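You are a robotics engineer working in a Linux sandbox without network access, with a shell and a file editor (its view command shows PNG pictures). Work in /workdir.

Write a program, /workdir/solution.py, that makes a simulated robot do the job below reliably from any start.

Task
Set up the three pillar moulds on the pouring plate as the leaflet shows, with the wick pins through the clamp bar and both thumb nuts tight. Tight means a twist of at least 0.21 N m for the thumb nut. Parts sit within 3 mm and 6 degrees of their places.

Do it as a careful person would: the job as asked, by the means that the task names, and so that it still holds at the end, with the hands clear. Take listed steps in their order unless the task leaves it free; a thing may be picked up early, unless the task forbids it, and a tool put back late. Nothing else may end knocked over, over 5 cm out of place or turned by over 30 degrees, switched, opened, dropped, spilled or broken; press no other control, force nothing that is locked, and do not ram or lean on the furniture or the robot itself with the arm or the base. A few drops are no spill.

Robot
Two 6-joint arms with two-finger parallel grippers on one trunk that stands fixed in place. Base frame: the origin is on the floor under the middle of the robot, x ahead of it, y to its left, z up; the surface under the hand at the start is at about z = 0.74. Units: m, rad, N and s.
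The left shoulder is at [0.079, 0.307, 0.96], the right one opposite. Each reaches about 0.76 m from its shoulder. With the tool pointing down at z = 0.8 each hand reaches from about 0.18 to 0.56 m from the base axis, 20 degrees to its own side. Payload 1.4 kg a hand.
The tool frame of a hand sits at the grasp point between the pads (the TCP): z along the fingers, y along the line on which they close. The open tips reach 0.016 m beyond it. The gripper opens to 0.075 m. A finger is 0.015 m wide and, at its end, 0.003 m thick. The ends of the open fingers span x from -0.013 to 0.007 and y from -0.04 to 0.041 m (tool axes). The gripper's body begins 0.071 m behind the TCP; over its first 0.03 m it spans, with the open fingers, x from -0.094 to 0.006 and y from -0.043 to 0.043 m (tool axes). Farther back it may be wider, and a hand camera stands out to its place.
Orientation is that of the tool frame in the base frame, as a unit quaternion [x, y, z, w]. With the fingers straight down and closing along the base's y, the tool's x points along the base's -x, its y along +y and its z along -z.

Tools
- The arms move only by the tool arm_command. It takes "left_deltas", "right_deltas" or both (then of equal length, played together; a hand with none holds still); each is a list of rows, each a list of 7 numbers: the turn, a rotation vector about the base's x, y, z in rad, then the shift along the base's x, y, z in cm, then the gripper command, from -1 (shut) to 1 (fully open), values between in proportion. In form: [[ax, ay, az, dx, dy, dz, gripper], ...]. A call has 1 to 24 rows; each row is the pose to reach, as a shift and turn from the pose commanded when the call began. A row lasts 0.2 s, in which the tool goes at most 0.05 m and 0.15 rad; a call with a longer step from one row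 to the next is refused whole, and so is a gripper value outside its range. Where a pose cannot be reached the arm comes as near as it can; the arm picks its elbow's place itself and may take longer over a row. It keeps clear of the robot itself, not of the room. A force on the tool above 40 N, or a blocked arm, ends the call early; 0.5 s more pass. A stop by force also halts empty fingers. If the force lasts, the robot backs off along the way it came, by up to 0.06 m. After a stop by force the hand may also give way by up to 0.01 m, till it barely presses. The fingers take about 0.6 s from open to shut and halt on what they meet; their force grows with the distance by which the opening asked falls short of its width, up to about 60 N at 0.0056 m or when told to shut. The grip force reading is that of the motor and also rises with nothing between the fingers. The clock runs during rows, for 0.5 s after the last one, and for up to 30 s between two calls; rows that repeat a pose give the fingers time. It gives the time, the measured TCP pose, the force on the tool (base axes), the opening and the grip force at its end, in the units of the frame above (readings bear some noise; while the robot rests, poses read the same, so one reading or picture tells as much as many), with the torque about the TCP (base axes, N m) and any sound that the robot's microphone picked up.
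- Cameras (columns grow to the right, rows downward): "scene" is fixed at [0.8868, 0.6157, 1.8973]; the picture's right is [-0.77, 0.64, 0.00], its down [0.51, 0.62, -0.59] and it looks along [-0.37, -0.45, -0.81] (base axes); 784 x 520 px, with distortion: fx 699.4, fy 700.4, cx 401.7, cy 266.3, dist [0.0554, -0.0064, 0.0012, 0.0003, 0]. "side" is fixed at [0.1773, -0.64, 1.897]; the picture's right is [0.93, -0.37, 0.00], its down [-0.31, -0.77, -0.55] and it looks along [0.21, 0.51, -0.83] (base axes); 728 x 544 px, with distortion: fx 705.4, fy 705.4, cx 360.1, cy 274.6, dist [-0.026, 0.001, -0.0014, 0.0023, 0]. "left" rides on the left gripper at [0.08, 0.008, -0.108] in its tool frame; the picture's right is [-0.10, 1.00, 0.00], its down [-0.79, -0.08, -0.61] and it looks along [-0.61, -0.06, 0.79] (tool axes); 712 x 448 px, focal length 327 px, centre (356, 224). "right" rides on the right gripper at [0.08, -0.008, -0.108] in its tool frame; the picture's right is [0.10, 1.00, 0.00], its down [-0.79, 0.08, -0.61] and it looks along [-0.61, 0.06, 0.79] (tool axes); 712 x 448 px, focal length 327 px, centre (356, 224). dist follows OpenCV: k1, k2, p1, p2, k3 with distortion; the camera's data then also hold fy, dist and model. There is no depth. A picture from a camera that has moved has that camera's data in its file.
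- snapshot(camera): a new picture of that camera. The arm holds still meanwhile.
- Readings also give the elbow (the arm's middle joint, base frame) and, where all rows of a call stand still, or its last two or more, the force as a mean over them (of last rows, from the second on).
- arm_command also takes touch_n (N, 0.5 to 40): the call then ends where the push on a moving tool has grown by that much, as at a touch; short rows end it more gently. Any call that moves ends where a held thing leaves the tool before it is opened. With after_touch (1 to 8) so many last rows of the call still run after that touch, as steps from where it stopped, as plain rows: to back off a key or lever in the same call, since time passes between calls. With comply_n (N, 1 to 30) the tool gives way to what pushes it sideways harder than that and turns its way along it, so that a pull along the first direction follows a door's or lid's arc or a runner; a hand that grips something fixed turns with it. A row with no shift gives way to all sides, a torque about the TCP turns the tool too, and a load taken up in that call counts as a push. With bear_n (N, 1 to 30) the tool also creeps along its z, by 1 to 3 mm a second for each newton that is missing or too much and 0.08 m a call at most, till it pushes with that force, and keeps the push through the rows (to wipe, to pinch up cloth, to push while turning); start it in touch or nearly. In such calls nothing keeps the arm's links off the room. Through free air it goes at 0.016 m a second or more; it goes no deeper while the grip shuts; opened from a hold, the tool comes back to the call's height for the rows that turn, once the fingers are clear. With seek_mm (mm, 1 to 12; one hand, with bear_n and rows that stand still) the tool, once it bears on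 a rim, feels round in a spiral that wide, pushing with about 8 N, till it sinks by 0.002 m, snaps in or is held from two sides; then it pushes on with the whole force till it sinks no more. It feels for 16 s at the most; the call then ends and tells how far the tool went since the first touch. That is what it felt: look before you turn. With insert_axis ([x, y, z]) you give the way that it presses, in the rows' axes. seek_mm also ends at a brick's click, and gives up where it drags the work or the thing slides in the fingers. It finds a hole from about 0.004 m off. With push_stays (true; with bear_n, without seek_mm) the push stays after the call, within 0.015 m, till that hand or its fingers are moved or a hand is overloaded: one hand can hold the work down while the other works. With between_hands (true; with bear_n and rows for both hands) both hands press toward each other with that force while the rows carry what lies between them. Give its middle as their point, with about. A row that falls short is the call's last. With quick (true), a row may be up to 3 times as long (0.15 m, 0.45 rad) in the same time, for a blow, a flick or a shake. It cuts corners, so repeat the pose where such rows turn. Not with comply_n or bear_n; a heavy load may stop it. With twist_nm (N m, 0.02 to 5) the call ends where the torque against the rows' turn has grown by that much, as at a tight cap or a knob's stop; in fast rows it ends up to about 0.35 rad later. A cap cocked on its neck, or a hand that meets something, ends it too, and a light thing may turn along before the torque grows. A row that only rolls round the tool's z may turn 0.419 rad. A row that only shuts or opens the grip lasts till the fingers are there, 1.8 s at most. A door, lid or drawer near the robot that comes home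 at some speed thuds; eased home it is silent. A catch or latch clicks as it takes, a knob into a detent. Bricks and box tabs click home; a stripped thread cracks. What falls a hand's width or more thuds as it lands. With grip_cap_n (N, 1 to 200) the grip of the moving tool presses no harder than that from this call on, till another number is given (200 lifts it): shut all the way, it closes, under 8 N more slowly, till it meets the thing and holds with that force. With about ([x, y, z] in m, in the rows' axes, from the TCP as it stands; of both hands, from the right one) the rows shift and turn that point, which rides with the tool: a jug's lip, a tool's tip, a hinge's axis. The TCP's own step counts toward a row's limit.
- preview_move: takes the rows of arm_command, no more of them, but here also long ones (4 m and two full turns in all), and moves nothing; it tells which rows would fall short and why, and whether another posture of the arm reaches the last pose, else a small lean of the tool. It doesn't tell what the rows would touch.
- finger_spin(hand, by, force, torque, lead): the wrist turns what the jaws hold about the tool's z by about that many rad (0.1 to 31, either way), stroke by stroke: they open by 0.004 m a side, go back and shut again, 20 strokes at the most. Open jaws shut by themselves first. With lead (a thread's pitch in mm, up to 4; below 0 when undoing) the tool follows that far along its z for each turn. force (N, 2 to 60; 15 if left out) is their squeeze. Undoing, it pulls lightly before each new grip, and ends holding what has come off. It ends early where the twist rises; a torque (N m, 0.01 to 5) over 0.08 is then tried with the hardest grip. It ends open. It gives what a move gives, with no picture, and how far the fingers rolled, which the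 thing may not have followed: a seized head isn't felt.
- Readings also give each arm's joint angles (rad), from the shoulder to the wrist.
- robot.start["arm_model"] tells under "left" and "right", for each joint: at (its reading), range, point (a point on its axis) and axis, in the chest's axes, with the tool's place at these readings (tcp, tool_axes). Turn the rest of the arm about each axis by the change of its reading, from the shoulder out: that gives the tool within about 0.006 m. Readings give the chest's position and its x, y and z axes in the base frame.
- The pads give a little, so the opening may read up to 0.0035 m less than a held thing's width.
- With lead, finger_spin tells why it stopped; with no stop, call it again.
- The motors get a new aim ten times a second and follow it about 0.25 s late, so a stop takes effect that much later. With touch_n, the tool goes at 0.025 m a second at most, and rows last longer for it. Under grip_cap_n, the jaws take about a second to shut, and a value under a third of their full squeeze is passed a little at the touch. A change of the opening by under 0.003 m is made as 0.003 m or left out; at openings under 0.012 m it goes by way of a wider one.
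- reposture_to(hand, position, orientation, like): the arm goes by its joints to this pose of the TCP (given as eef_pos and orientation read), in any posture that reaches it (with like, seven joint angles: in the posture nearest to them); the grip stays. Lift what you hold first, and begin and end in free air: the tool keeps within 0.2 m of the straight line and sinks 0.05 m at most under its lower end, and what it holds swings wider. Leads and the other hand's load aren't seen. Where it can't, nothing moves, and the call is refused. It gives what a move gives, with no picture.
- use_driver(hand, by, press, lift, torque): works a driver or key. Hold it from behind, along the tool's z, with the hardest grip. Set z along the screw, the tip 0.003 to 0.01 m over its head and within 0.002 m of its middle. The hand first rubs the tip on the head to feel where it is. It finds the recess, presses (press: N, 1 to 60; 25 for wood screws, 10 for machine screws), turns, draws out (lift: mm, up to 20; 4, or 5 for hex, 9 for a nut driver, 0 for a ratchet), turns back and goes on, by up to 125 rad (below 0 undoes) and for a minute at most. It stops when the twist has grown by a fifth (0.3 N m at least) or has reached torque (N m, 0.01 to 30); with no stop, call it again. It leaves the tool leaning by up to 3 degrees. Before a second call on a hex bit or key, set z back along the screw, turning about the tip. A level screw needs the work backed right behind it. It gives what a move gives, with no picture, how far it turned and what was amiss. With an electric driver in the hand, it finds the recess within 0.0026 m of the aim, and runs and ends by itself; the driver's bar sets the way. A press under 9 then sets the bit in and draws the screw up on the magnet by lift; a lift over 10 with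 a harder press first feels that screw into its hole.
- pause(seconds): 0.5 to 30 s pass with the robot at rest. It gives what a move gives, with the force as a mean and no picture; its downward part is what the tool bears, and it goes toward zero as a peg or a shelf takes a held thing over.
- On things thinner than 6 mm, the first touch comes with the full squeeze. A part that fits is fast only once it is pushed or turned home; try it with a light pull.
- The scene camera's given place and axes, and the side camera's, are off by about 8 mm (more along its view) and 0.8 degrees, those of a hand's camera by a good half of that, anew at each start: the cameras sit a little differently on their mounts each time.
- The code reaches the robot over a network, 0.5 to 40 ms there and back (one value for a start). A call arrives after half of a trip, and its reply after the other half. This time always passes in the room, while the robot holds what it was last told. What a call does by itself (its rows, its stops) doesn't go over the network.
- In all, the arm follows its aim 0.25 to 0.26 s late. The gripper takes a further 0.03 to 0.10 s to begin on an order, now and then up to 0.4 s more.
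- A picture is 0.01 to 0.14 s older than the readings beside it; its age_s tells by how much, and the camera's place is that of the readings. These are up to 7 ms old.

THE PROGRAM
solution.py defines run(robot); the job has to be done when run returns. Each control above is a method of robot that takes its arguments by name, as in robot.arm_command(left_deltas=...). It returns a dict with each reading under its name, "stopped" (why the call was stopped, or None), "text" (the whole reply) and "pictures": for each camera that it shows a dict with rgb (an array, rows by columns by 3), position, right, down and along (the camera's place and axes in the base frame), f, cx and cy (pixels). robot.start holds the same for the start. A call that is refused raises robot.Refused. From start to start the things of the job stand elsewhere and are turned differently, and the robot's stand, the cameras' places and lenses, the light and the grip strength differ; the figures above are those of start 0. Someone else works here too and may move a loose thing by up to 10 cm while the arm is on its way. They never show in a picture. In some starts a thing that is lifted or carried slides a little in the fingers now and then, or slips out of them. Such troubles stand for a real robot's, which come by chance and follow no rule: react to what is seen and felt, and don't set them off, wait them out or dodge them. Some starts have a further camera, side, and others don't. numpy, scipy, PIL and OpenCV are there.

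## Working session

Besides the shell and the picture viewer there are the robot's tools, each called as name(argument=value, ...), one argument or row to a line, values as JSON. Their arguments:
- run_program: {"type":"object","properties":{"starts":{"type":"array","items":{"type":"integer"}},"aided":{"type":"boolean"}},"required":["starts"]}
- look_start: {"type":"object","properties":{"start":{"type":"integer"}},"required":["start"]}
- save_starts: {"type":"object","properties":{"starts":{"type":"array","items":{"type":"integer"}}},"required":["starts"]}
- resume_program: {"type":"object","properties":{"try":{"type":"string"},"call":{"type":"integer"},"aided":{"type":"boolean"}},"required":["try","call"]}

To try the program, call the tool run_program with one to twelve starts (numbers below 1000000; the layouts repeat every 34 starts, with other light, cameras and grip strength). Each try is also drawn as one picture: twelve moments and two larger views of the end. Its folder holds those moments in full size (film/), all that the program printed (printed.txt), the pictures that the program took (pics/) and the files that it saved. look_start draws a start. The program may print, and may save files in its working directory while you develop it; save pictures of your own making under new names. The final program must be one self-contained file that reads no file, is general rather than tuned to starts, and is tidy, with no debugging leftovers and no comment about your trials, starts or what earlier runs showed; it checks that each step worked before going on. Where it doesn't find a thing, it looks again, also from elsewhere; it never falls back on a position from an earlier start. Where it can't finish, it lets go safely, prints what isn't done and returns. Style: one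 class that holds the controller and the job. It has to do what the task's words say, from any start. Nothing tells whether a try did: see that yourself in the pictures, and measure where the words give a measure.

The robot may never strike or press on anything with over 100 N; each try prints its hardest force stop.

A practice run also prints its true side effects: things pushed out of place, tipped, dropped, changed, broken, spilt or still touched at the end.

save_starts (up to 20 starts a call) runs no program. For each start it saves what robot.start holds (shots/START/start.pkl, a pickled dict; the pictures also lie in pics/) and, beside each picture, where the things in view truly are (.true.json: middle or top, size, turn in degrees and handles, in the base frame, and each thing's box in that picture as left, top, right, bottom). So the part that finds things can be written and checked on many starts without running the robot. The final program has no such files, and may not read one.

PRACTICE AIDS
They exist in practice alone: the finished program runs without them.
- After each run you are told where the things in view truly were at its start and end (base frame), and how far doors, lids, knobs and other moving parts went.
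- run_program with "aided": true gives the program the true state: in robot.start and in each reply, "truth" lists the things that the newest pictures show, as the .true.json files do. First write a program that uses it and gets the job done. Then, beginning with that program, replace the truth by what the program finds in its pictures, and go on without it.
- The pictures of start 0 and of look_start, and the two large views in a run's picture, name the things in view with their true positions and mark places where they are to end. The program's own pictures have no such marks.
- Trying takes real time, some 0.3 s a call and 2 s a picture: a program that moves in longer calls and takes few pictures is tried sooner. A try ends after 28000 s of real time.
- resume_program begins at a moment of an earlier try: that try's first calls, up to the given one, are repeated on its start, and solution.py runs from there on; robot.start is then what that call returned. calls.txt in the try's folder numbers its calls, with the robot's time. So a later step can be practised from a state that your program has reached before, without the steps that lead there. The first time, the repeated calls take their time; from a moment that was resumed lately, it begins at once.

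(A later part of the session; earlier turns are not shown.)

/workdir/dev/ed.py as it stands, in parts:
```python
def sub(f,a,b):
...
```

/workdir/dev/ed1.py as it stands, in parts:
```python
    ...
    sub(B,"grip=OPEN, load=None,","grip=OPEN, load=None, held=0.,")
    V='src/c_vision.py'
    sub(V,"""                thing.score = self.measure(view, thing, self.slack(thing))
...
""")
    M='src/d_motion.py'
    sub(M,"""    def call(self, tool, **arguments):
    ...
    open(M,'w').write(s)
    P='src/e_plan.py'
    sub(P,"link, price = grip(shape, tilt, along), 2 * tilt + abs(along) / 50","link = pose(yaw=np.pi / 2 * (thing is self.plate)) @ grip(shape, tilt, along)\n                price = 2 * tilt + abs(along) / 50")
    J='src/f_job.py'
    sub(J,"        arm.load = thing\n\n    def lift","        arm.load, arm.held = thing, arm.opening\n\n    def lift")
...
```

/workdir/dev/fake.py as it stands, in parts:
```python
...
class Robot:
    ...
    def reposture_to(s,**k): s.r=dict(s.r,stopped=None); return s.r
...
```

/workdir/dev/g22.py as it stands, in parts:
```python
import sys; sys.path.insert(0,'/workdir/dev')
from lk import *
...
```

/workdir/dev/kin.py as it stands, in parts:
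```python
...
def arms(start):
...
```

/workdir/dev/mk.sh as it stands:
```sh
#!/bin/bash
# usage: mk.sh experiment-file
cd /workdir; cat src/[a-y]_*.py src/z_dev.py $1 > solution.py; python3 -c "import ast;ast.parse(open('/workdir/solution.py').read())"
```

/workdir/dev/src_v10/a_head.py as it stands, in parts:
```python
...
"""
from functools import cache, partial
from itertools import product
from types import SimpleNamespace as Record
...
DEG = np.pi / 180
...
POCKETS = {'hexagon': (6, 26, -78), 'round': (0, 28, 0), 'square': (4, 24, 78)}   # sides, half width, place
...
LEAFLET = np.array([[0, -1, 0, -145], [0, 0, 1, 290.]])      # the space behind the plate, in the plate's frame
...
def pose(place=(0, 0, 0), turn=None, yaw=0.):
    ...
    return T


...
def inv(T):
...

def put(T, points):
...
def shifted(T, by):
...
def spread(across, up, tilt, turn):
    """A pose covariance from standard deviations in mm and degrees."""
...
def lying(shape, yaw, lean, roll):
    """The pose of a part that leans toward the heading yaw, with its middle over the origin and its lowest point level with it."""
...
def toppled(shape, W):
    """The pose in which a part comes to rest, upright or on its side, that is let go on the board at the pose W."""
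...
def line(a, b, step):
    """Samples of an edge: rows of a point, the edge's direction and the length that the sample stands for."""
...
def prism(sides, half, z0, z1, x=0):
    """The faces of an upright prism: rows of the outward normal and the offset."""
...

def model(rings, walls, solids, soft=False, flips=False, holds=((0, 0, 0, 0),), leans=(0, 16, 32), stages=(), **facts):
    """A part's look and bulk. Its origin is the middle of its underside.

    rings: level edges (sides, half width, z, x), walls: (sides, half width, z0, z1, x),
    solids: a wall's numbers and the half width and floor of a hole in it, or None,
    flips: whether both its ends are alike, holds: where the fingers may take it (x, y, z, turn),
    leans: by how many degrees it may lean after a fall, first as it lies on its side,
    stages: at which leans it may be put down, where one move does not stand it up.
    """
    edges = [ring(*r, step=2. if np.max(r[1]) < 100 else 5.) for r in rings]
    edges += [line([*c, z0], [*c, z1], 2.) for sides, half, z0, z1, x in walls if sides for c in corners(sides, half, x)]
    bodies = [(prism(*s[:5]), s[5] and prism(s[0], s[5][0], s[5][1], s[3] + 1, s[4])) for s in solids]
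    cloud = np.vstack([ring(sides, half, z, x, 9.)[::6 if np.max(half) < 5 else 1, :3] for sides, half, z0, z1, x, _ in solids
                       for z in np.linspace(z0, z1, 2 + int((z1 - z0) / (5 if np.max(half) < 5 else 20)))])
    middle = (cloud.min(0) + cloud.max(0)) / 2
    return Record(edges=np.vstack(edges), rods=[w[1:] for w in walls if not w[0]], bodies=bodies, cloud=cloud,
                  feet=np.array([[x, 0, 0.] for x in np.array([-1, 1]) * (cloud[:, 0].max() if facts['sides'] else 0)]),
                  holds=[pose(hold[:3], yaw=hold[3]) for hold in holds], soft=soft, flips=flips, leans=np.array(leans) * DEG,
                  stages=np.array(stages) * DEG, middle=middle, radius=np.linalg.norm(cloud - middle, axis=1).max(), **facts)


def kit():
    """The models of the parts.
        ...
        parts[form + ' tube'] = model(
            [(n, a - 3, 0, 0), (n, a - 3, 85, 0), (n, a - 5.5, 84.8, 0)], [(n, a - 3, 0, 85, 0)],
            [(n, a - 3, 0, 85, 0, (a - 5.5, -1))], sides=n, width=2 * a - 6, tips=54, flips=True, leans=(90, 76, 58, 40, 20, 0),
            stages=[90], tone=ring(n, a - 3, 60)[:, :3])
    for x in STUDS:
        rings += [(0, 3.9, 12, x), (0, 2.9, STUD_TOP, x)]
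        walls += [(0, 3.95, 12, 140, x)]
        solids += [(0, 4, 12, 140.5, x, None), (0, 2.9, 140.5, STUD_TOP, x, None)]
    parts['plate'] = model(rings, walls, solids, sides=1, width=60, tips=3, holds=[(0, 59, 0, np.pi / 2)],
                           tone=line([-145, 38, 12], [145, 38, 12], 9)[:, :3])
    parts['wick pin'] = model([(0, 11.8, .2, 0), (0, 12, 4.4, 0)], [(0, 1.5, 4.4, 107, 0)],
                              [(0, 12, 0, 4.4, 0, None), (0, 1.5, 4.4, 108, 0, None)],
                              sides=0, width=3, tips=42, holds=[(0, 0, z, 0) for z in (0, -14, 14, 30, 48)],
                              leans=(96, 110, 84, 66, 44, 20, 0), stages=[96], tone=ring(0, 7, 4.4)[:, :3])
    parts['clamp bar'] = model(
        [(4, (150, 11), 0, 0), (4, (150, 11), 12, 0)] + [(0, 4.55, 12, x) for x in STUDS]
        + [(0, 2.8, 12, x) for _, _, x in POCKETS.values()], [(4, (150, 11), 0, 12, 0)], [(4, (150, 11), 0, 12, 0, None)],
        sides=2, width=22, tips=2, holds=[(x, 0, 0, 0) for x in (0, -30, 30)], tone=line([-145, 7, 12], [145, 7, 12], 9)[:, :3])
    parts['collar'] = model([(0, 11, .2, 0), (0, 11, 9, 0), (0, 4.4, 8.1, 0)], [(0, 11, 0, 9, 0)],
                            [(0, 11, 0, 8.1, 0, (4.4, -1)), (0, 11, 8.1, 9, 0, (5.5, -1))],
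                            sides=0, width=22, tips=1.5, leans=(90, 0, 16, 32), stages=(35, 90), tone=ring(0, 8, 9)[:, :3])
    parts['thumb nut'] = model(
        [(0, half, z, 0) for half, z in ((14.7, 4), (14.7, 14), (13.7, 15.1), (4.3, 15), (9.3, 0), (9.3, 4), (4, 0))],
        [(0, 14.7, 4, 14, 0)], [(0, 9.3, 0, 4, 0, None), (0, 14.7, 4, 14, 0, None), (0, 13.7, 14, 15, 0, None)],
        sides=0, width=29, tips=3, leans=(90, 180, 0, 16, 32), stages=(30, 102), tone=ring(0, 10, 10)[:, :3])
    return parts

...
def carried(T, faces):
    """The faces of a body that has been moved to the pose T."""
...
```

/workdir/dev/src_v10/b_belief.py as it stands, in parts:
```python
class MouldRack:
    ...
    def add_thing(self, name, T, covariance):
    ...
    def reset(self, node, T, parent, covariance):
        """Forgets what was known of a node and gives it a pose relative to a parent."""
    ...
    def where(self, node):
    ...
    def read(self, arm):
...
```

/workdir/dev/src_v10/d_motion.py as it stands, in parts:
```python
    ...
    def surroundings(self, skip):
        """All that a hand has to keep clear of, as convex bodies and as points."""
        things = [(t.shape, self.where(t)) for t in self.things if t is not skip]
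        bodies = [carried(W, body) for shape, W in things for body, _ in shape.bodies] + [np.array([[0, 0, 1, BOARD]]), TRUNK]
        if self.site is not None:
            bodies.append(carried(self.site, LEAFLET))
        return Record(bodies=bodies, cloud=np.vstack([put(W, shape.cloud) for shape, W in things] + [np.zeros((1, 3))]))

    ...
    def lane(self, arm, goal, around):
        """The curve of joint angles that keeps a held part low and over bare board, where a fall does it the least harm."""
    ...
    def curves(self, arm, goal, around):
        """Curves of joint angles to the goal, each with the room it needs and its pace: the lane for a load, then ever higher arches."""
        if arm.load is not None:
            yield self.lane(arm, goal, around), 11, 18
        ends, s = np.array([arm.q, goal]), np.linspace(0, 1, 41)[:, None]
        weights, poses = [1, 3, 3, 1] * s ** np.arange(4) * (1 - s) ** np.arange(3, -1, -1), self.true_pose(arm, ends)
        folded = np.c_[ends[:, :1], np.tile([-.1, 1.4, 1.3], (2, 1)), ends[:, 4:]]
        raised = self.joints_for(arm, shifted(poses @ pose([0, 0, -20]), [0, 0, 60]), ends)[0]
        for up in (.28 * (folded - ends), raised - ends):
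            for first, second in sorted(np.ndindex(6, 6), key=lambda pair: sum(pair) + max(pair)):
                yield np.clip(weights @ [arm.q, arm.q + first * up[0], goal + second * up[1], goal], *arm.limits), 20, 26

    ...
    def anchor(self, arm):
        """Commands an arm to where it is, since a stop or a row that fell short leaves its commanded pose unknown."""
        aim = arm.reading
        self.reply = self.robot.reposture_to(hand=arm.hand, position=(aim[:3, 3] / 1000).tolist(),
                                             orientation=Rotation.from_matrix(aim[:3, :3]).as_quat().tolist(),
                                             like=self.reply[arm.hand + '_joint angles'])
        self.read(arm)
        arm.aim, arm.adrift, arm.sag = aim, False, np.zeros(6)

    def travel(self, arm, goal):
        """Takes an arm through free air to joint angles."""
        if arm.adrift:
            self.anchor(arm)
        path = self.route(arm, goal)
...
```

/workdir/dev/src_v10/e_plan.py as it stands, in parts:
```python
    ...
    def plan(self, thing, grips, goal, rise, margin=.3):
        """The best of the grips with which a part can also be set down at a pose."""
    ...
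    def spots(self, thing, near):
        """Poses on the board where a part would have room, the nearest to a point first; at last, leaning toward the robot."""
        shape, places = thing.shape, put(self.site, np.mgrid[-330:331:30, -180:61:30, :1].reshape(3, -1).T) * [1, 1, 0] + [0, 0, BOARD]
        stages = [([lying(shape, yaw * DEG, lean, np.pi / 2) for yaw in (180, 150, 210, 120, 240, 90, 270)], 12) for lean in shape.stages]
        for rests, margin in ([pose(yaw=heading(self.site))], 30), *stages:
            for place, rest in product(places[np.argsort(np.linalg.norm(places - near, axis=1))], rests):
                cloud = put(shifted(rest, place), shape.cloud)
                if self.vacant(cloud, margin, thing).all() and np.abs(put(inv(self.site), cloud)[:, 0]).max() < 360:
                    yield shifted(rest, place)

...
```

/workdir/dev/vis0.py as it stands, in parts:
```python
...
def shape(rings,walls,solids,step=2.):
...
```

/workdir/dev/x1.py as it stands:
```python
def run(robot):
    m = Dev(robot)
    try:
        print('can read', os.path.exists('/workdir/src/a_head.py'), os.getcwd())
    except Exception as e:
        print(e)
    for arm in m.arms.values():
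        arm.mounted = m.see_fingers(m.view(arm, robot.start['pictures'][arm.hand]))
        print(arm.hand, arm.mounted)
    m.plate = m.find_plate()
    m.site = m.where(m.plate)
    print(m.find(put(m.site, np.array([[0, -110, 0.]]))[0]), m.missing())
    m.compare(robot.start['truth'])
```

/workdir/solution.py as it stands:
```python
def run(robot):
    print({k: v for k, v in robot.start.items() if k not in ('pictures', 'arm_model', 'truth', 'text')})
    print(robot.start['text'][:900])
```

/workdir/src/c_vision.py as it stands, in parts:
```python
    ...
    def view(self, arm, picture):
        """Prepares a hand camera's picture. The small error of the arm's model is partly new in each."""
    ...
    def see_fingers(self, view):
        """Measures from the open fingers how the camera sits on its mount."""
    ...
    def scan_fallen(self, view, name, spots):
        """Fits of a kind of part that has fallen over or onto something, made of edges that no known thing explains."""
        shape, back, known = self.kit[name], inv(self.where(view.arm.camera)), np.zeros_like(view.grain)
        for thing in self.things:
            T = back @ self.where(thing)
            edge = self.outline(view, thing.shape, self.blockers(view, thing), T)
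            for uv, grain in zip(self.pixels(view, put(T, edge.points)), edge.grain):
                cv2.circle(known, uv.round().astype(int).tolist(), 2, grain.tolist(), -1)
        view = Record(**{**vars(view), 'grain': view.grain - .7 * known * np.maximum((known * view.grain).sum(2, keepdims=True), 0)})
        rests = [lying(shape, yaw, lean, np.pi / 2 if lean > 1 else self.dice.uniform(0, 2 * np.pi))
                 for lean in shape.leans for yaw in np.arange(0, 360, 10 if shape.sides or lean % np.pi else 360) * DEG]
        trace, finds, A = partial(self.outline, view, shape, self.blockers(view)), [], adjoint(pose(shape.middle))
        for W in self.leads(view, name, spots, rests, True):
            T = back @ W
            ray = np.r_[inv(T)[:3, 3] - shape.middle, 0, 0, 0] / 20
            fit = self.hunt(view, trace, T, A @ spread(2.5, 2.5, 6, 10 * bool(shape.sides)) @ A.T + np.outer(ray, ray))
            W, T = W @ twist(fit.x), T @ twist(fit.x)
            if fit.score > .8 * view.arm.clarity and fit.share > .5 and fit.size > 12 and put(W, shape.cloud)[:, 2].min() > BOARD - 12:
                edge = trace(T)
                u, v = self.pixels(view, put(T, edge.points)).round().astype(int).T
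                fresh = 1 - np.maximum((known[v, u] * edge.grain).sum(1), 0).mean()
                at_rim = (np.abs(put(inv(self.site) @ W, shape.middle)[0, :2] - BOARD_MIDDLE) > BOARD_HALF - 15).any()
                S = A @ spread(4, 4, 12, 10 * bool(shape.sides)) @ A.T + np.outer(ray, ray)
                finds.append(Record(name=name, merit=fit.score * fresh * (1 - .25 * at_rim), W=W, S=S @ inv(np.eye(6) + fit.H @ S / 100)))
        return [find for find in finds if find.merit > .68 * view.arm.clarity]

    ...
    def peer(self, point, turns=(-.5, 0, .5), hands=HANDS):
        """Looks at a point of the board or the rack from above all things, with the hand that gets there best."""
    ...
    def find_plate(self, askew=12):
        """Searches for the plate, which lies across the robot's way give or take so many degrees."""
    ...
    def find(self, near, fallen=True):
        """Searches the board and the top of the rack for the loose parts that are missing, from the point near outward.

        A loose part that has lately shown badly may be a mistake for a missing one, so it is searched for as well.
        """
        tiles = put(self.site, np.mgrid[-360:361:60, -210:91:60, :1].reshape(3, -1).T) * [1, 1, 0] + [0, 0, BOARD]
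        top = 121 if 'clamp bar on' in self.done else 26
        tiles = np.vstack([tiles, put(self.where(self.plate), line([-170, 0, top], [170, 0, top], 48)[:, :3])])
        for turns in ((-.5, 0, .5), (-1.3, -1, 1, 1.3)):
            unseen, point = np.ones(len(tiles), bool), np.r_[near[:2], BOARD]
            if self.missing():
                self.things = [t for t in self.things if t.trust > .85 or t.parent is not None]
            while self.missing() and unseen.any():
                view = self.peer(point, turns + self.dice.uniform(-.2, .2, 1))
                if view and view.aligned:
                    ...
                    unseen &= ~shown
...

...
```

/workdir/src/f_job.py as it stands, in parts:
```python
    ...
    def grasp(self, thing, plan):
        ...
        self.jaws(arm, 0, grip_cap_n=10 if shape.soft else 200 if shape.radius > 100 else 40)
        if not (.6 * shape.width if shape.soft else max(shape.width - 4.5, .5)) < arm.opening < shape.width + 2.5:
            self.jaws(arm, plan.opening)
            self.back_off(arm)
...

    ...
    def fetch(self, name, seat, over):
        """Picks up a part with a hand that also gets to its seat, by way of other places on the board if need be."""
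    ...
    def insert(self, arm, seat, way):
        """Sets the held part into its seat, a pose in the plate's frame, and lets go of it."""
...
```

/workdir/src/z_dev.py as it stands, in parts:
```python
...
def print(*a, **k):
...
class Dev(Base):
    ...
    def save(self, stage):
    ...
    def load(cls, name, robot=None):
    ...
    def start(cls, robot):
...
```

```bash
cd /workdir; cp -r src dev/src_v11; cd dev && python3 - <<'E'
from ed import sub
sub('a_head.py','from functools import cache, partial\n','from contextlib import suppress\nfrom functools import cache, partial\n')
# the bar on its narrow side
sub('a_head.py','holds=((0, 0, 0, 0),), leans','holds=((0, 0, 0, 0, 0),), leans')
sub('a_head.py','holds: where the fingers may take it (x, y, z, turn),','holds: where the fingers may take it (x, y, z, roll and turn in degrees),')
sub('a_head.py','''                  holds=[pose(hold[:3], yaw=hold[3]) for hold in holds], soft=soft, flips=flips, leans=np.array(leans) * DEG,
                  stages=np.array(stages) * DEG, middle=middle, radius=np.linalg.norm(cloud - middle, axis=1).max(), **facts)
''','''                  holds=[pose(hold[:3], Rotation.from_euler('XZ', hold[3:], degrees=True).as_matrix()) for hold in holds],
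                  soft=soft, flips=flips, leans=np.array(leans) * DEG, stages=np.array(stages) * DEG,
                  middle=middle, radius=np.linalg.norm(cloud - middle, axis=1).max(), **facts)
''')
sub('a_head.py','holds=[(0, 59, 0, np.pi / 2)]','holds=[(0, 59, 0, 0, 90)]')
sub('a_head.py','holds=[(0, 0, z, 0) for z in','holds=[(0, 0, z, 0, 0) for z in')
sub('a_head.py','''        sides=2, width=22, tips=2, holds=[(x, 0, 0, 0) for x in (0, -30, 30)], tone=line([-145, 7, 12], [145, 7, 12], 9)[:, :3])
''','''        sides=2, width=22, tips=2, holds=[(x, 0, 0, 0, 0) for x in (0, -30, 30)] + [(0, -1, 6, -90, turn) for turn in (0, 180)],
        leans=(90, 0, 35), stages=[50], tone=line([-145, 7, 12], [145, 7, 12], 9)[:, :3])
''')
sub('c_vision.py','''        rests = [lying(shape, yaw, lean, np.pi / 2 if lean > 1 else self.dice.uniform(0, 2 * np.pi))
                 for lean in shape.leans for yaw in np.arange(0, 360, 10 if shape.sides or lean % np.pi else 360) * DEG]
''','''        long = shape.radius > 100
        rests = [lying(shape, yaw, lean, np.pi / 2 if lean > 1 or long else self.dice.uniform(0, 2 * np.pi)) for lean in shape.leans
                 for yaw in np.arange(0, 360, 5 if long else 10 if shape.sides or lean % np.pi else 360) * DEG]
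''')
sub('e_plan.py','for yaw in (180, 150, 210, 120, 240, 90, 270)], 12) for lean in shape.stages]','for yaw in (180, 150, 210, 120, 240, 90, 270, 0)], 12) for lean in shape.stages]')
sub('f_job.py','''        if not (.6 * shape.width if shape.soft else max(shape.width - 4.5, .5)) < arm.opening < shape.width + 2.5:
''','''        width = shape.width if abs(plan.link[2, 1]) < .5 else 2 * shape.middle[2]
        if not (.6 * width if shape.soft else max(width - 4.5, .5)) < arm.opening < width + 2.5:
''')
# paths
sub('d_motion.py','''        if self.site is not None:
            bodies.append(carried(self.site, LEAFLET))
''','''        bodies += [carried(arm.foot, prism(8, 38, -70, 180)) for arm in self.arms.values()]     # the shoulders
        if self.site is not None:
            bodies.append(carried(self.site, LEAFLET))
''')
sub('d_motion.py','''        if arm.load is not None:
            yield self.lane(arm, goal, around), 11, 18
''','''        lane = None if arm.load is None else self.lane(arm, goal, around)
        if lane is not None and np.abs(np.diff(lane, axis=0)).max(initial=0) < .3:      # the joints can follow it without a jump
            yield lane, 11, 18
''')
sub('d_motion.py','''        """Commands an arm to where it is, since a stop or a row that fell short leaves its commanded pose unknown."""
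        aim = arm.reading
        self.reply = self.robot.reposture_to(hand=arm.hand, position=(aim[:3, 3] / 1000).tolist(),
                                             orientation=Rotation.from_matrix(aim[:3, :3]).as_quat().tolist(),
                                             like=self.reply[arm.hand + '_joint angles'])
        self.read(arm)
        arm.aim, arm.adrift, arm.sag = aim, False, np.zeros(6)
''','''        """Commands an arm to where it is, since a stop or a row that fell short leaves its commanded pose unknown.

        Close to the robot's body that is refused, and the reading has to serve till the arm is farther out.
        """
        arm.aim, arm.sag = arm.reading, np.zeros(6)
        with suppress(self.robot.Refused):
            self.reply = self.robot.reposture_to(hand=arm.hand, position=(arm.aim[:3, 3] / 1000).tolist(),
                                                 orientation=Rotation.from_matrix(arm.aim[:3, :3]).as_quat().tolist(),
                                                 like=self.reply[arm.hand + '_joint angles'])
            self.read(arm)
            arm.adrift = False
''')
E
cd /workdir; awk 'length>140 {print FILENAME": "FNR}' src/[a-y]_*.py; cat > dev/x24.py <<'E'


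def rebuild(robot, start, pulled, upto):
    first = pickle.load(open(f'/workdir/shots/{start}/start.pkl', 'rb'))
    m = Dev(Record(start=first))
    for arm in m.arms.values():
        arm.mounted = m.see_fingers(m.view(arm, first['pictures'][arm.hand]))
    m.robot, m.reply, m.stage = robot, robot.start, 0
    for arm in m.arms.values():
        m.read(arm)
        arm.aim, arm.adrift = arm.reading, True
    return m


def furnish(m, pulled):
    m.plate = m.find_plate()
    m.site = m.where(m.plate) @ pose([0, pulled, 0])
    m.done = {'parts found', 'plate within reach'}
    for form, (_, _, x) in POCKETS.items():
        for name, z in ((form + ' seal', 12), ('wick pin', 24), (form + ' tube', 24)):
            t = m.add_thing(name, np.eye(4), np.eye(6))
            m.reset(t, pose([x, 0, z]), m.plate, spread(.2, .05, .05, .5))
            t.placed = f'{name} at the {form} pocket'
            m.done.add(t.placed)


def run(robot):
    m = rebuild(robot, 176, 36, 0)
    furnish(m, 36)
    m.peer(m.where(m.plate)[:3, 3])
    m.peer(put(m.site, np.array([[300, -60, 0.]]))[0])
    m.add_thing('clamp bar', pose([0, 0, 2000]), np.eye(6))
    m.find(put(m.site, np.array([[300, -60, 0.]]))[0], fallen=False)
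    m.things = [t for t in m.things if t.name != 'clamp bar']
    m.lost, m.strayed = [put(m.where(m.plate), np.array([[0, -60, 100.]]))[0]], {'clamp bar'}
    m.save(11)
    m.go(11)
E
cat > dev/g23.py <<'E'
import sys; sys.path.insert(0,'/workdir/dev')
from lk import *
np.set_printoptions(precision=2,suppress=True,linewidth=200)
for ck in sys.argv[1:]:
  for yaw in (180,0,165,20):
    m=Dev.load(ck); t=[t for t in m.things if t.name=='clamp bar'][0]; t.shape=m.kit['clamp bar']
    t.T=shifted(lying(t.shape,yaw*DEG,np.pi/2,np.pi/2),put(m.where(m.plate),np.array([[0,-76-(yaw%180>0)*45,0.]]))[0]); log=[]
    def grasp(thing,plan): log.append((plan.arm.hand,round(plan.cost,1)))
    def put_down(arm,W): log.append((put(inv(m.site)@W,t.shape.middle)[0].round(),W[:3,2])); t.T=toppled(t.shape,W)
    m.grasp,m.put_down=grasp,put_down; t0=time.process_time()
    try: m.fetch('clamp bar',pose([0,0,109]),48)
    except RuntimeError as e: log.append(e)
    print(ck[5:],m.where(m.plate)[:2,3].round(),yaw,log,round(time.process_time()-t0))
E
for d in 059_start130 059_start137 076_start181; do grep -H "CHECKPOINT stage 11" runs/$d/log.txt | sed 's/log.txt:CHECKPOINT stage 11 call /ck_/; s/ t=.*/.pkl/'; done > dev/o4.txt; OMP_NUM_THREADS=1 timeout 560 python3 dev/g23.py $(cat dev/o4.txt)
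```

```text
src/e_plan.py: 62
059_start130/ck_250.pkl [479.  63.] 180 [('left', np.float64(2.5)), (array([   0., -120.,   12.]), array([ 0.77, -0.  ,  0.64])), ('left', np.float64(2.7))] 2
059_start130/ck_250.pkl [479.  63.] 0 [('left', np.float64(1.3)), (array([   0., -120.,   12.]), array([ 0.77, -0.  ,  0.64])), ('left', np.float64(2.7))] 2
059_start130/ck_250.pkl [479.  63.] 165 [('left', np.float64(1.4)), (array([   0., -120.,   12.]), array([ 0.77, -0.  ,  0.64])), ('left', np.float64(2.7))] 3
059_start130/ck_250.pkl [479.  63.] 20 [('left', np.float64(0.9)), (array([   0., -120.,   12.]), array([ 0.77, -0.  ,  0.64])), ('left', np.float64(2.7))] 3
059_start137/ck_270.pkl [507. 180.] 180 [('left', np.float64(1.6)), (array([   0., -120.,   12.]), array([ 0.77, -0.  ,  0.64])), ('left', np.float64(2.4))] 2
059_start137/ck_270.pkl [507. 180.] 0 [('left', np.float64(1.4)), (array([   0., -120.,   12.]), array([ 0.77, -0.  ,  0.64])), ('left', np.float64(2.4))] 2
059_start137/ck_270.pkl [507. 180.] 165 [('left', np.float64(1.1)), (array([   0., -120.,   12.]), array([ 0.77, -0.  ,  0.64])), ('left', np.float64(2.4))] 2
059_start137/ck_270.pkl [507. 180.] 20 [('left', np.float64(0.9)), (array([   0., -120.,   12.]), array([ 0.77, -0.  ,  0.64])), ('left', np.float64(2.4))] 2
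076_start181/ck_270.pkl [411. 241.] 180 [('left', np.float64(2.1)), (array([ -0., -90.,  12.]), array([ 0.77, -0.  ,  0.64])), ('left', np.float64(1.6))] 2
076_start181/ck_270.pkl [411. 241.] 0 [('left', np.float64(2.2)), (array([ -0., -90.,  12.]), array([ 0.77, -0.  ,  0.64])), ('left', np.float64(1.6))] 2
076_start181/ck_270.pkl [411. 241.] 165 [('left', np.float64(1.8)), (array([ -0., -90.,  12.]), array([ 0.77, -0.  ,  0.64])), ('left', np.float64(1.6))] 2
076_start181/ck_270.pkl [411. 241.] 20 [('left', np.float64(1.7)), (array([ -0., -90.,  12.]), array([ 0.77, -0.  ,  0.64])), ('left', np.float64(1.6))] 2
```

```bash
cd /workdir/dev && python3 - <<'E'
from ed import sub
sub('e_plan.py','''        stages = [([lying(shape, yaw * DEG, lean, np.pi / 2) for yaw in (180, 150, 210, 120, 240, 90, 270, 0)], 12) for lean in shape.stages]
''','''        yaws = np.array([180, 150, 210, 120, 240, 90, 270, 0]) * DEG
        stages = [([lying(shape, yaw, lean, np.pi / 2) for yaw in yaws], 12) for lean in shape.stages]
''')
E
cd /workdir; touch dev/dump; dev/mk.sh dev/x24.py
```

```text
(no output)
```

resume_program(
  try="074_start176",
  call=308,
  aided=true,
)

```text
start 176: the program crashed; ended at 587 s after 17 calls; force stops 0; side effects: none; picture: runs/079_start176/film.png
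truly, at the start (base frame, m): pouring plate middle [0.55, 0.145, 0.822], turned -92.0 degrees; hexagon seal middle [0.497, 0.377, 0.761], turned -92.0 degrees; wick pin middle [0.6, 0.464, 0.805], turned -92.0 degrees; hexagon mould tube middle [0.384, -0.08, 0.793], turned -92.0 degrees; round seal middle [0.397, 0.38, 0.761], turned -92.0 degrees; wick pin middle [0.5, 0.467, 0.805], turned -92.0 degrees; round mould tube middle [0.584, -0.086, 0.793], turned -92.0 degrees; square seal middle [0.597, 0.374, 0.761], turned -92.0 degrees; wick pin middle [0.4, 0.47, 0.805], turned -92.0 degrees; square mould tube middle [0.484, -0.083, 0.793], turned -92.0 degrees; clamp bar middle [0.418, 0.151, 0.757], turned -103.0 degrees; nylon collar middle [0.381, -0.17, 0.755], turned -92.0 degrees; nylon collar middle [0.446, -0.172, 0.755], turned -92.0 degrees; thumb nut middle [0.516, -0.174, 0.758], turned -92.0 degrees; thumb nut middle [0.586, -0.176, 0.758], turned -92.0 degrees; pillar mould work board middle [0.49, 0.147, 0.745], turned -92.0 degrees
truly, at the end (base frame, m): pouring plate middle [0.514, 0.146, 0.822], turned -91.0 degrees; hexagon seal middle [0.516, 0.225, 0.773], turned -151.0 degrees; wick pin middle [0.511, 0.069, 0.829], turned -142.0 degrees; hexagon mould tube middle [0.516, 0.225, 0.817], turned -92.0 degrees; round seal middle [0.513, 0.146, 0.773], turned 152.0 degrees; wick pin middle [0.513, 0.146, 0.829], turned -124.0 degrees; round mould tube middle [0.512, 0.146, 0.817], turned -75.0 degrees; square seal middle [0.511, 0.068, 0.773], turned -92.0 degrees; wick pin middle [0.516, 0.224, 0.829], turned 140.0 degrees; square mould tube middle [0.511, 0.069, 0.817], turned -92.0 degrees; clamp bar middle [0.438, 0.14, 0.762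], turned -91.0 degrees; nylon collar middle [0.381, -0.17, 0.755], turned -92.0 degrees; nylon collar middle [0.446, -0.172, 0.755], turned -92.0 degrees; thumb nut middle [0.516, -0.174, 0.758], turned -92.0 degrees; thumb nut middle [0.586, -0.176, 0.758], turned -92.0 degrees; pillar mould work board middle [0.49, 0.147, 0.745], turned -92.0 degrees
Traceback (most recent call last):
  File "solution.py", line 1912, in run
    furnish(m, 36)
    ~~~~~~~^^^^^^^
  File "solution.py", line 1899, in furnish
    m.plate = m.find_plate()
              ~~~~~~~~~~~~^^
  File "solution.py", line 908, in find_plate
    raise RuntimeError('the pouring plate is not to be seen')
RuntimeError: the pouring plate is not to be seen
```

```bash
cd /workdir && ls && ls dev && wc -l src/*.py && cat dev/x24.py && cat dev/mk.sh
```

```text
dev
pics
runs
shots
solution.py
src
start0
v
armcls.txt
base.py
clean_054.py
clean_060.py
clean_074.py
cmp0.pkl
cmp1.pkl
crop.py
dump
e2.py
e3.py
e4.py
e5.py
e6.py
e7.py
e8.py
ed.py
ed1.py
ed30.py
ed31.py
ed32.py
eef.json
ends.py
fa.py
fake.py
fake_out.txt
fallen.pkl
fb.py
fc.py
fd.py
feas.py
finds0.pkl
finds1.pkl
fing.pkl
fing.py
free.py
fs.py
g1.py
g10.py
g11.py
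g12.py
g13.py
g14.py
g15.py
g16.py
g17.py
g18.py
g19.py
g2.py
g20.py
g21.py
g21b.py
g22.py
g23.py
g3.py
g4.py
g5.py
g6.py
g7.py
g8.py
g8b.py
g9.py
held.py
hook.py
ins.py
j1.py
j2.py
j3.py
kin.py
lk.py
ln.py
mk.sh
mont.py
mv.py
o1.py
o1.txt
o2.txt
o3.txt
o4.txt
p1.py
phantom.pkl
phantom.py
pl.py
pr.py
probe.py
pull.py
pullcost.py
q1.py
q2.py
q3.py
resume.txt
sc.py
sd.py
se.py
sheet.py
src_v1
src_v10
src_v11
src_v2
src_v3
src_v4
src_v5
src_v6
src_v7
src_v8
src_v9
t1.py
t10.py
t11.py
t12.py
t2.py
t3.py
t4.py
t5.py
t6.py
t7.py
t8.py
t8b.py
t8c.py
t9.py
tab.py
tri.py
two.py
vis0.py
wide0.pkl
wide1.pkl
ws.py
ws2.py
x1.py
x10.py
x11.py
x12.py
x13.py
x14.py
x15.py
x16.py
x17.py
x18.py
x19.py
x2.py
x20.py
x21.py
x22.py
x23.py
x24.py
x3.py
x4.py
x5.py
x6.py
x7.py
x8.py
x9.py
zoom.py
   348 src/a_head.py
   159 src/b_belief.py
   465 src/c_vision.py
   197 src/d_motion.py
    84 src/e_plan.py
   414 src/f_job.py
   216 src/z_dev.py
  1883 total


def rebuild(robot, start, pulled, upto):
    first = pickle.load(open(f'/workdir/shots/{start}/start.pkl', 'rb'))
    m = Dev(Record(start=first))
    for arm in m.arms.values():
        arm.mounted = m.see_fingers(m.view(arm, first['pictures'][arm.hand]))
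    m.robot, m.reply, m.stage = robot, robot.start, 0
    for arm in m.arms.values():
        m.read(arm)
        arm.aim, arm.adrift = arm.reading, True
    return m


def furnish(m, pulled):
    m.plate = m.find_plate()
    m.site = m.where(m.plate) @ pose([0, pulled, 0])
    m.done = {'parts found', 'plate within reach'}
    for form, (_, _, x) in POCKETS.items():
        for name, z in ((form + ' seal', 12), ('wick pin', 24), (form + ' tube', 24)):
            t = m.add_thing(name, np.eye(4), np.eye(6))
            m.reset(t, pose([x, 0, z]), m.plate, spread(.2, .05, .05, .5))
            t.placed = f'{name} at the {form} pocket'
            m.done.add(t.placed)


def run(robot):
    m = rebuild(robot, 176, 36, 0)
    furnish(m, 36)
    m.peer(m.where(m.plate)[:3, 3])
    m.peer(put(m.site, np.array([[300, -60, 0.]]))[0])
    m.add_thing('clamp bar', pose([0, 0, 2000]), np.eye(6))
    m.find(put(m.site, np.array([[300, -60, 0.]]))[0], fallen=False)
    m.things = [t for t in m.things if t.name != 'clamp bar']
    m.lost, m.strayed = [put(m.where(m.plate), np.array([[0, -60, 100.]]))[0]], {'clamp bar'}
    m.save(11)
    m.go(11)
#!/bin/bash
# usage: mk.sh experiment-file
cd /workdir; cat src/[a-y]_*.py src/z_dev.py $1 > solution.py; python3 -c "import ast;ast.parse(open('/workdir/solution.py').read())"
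```

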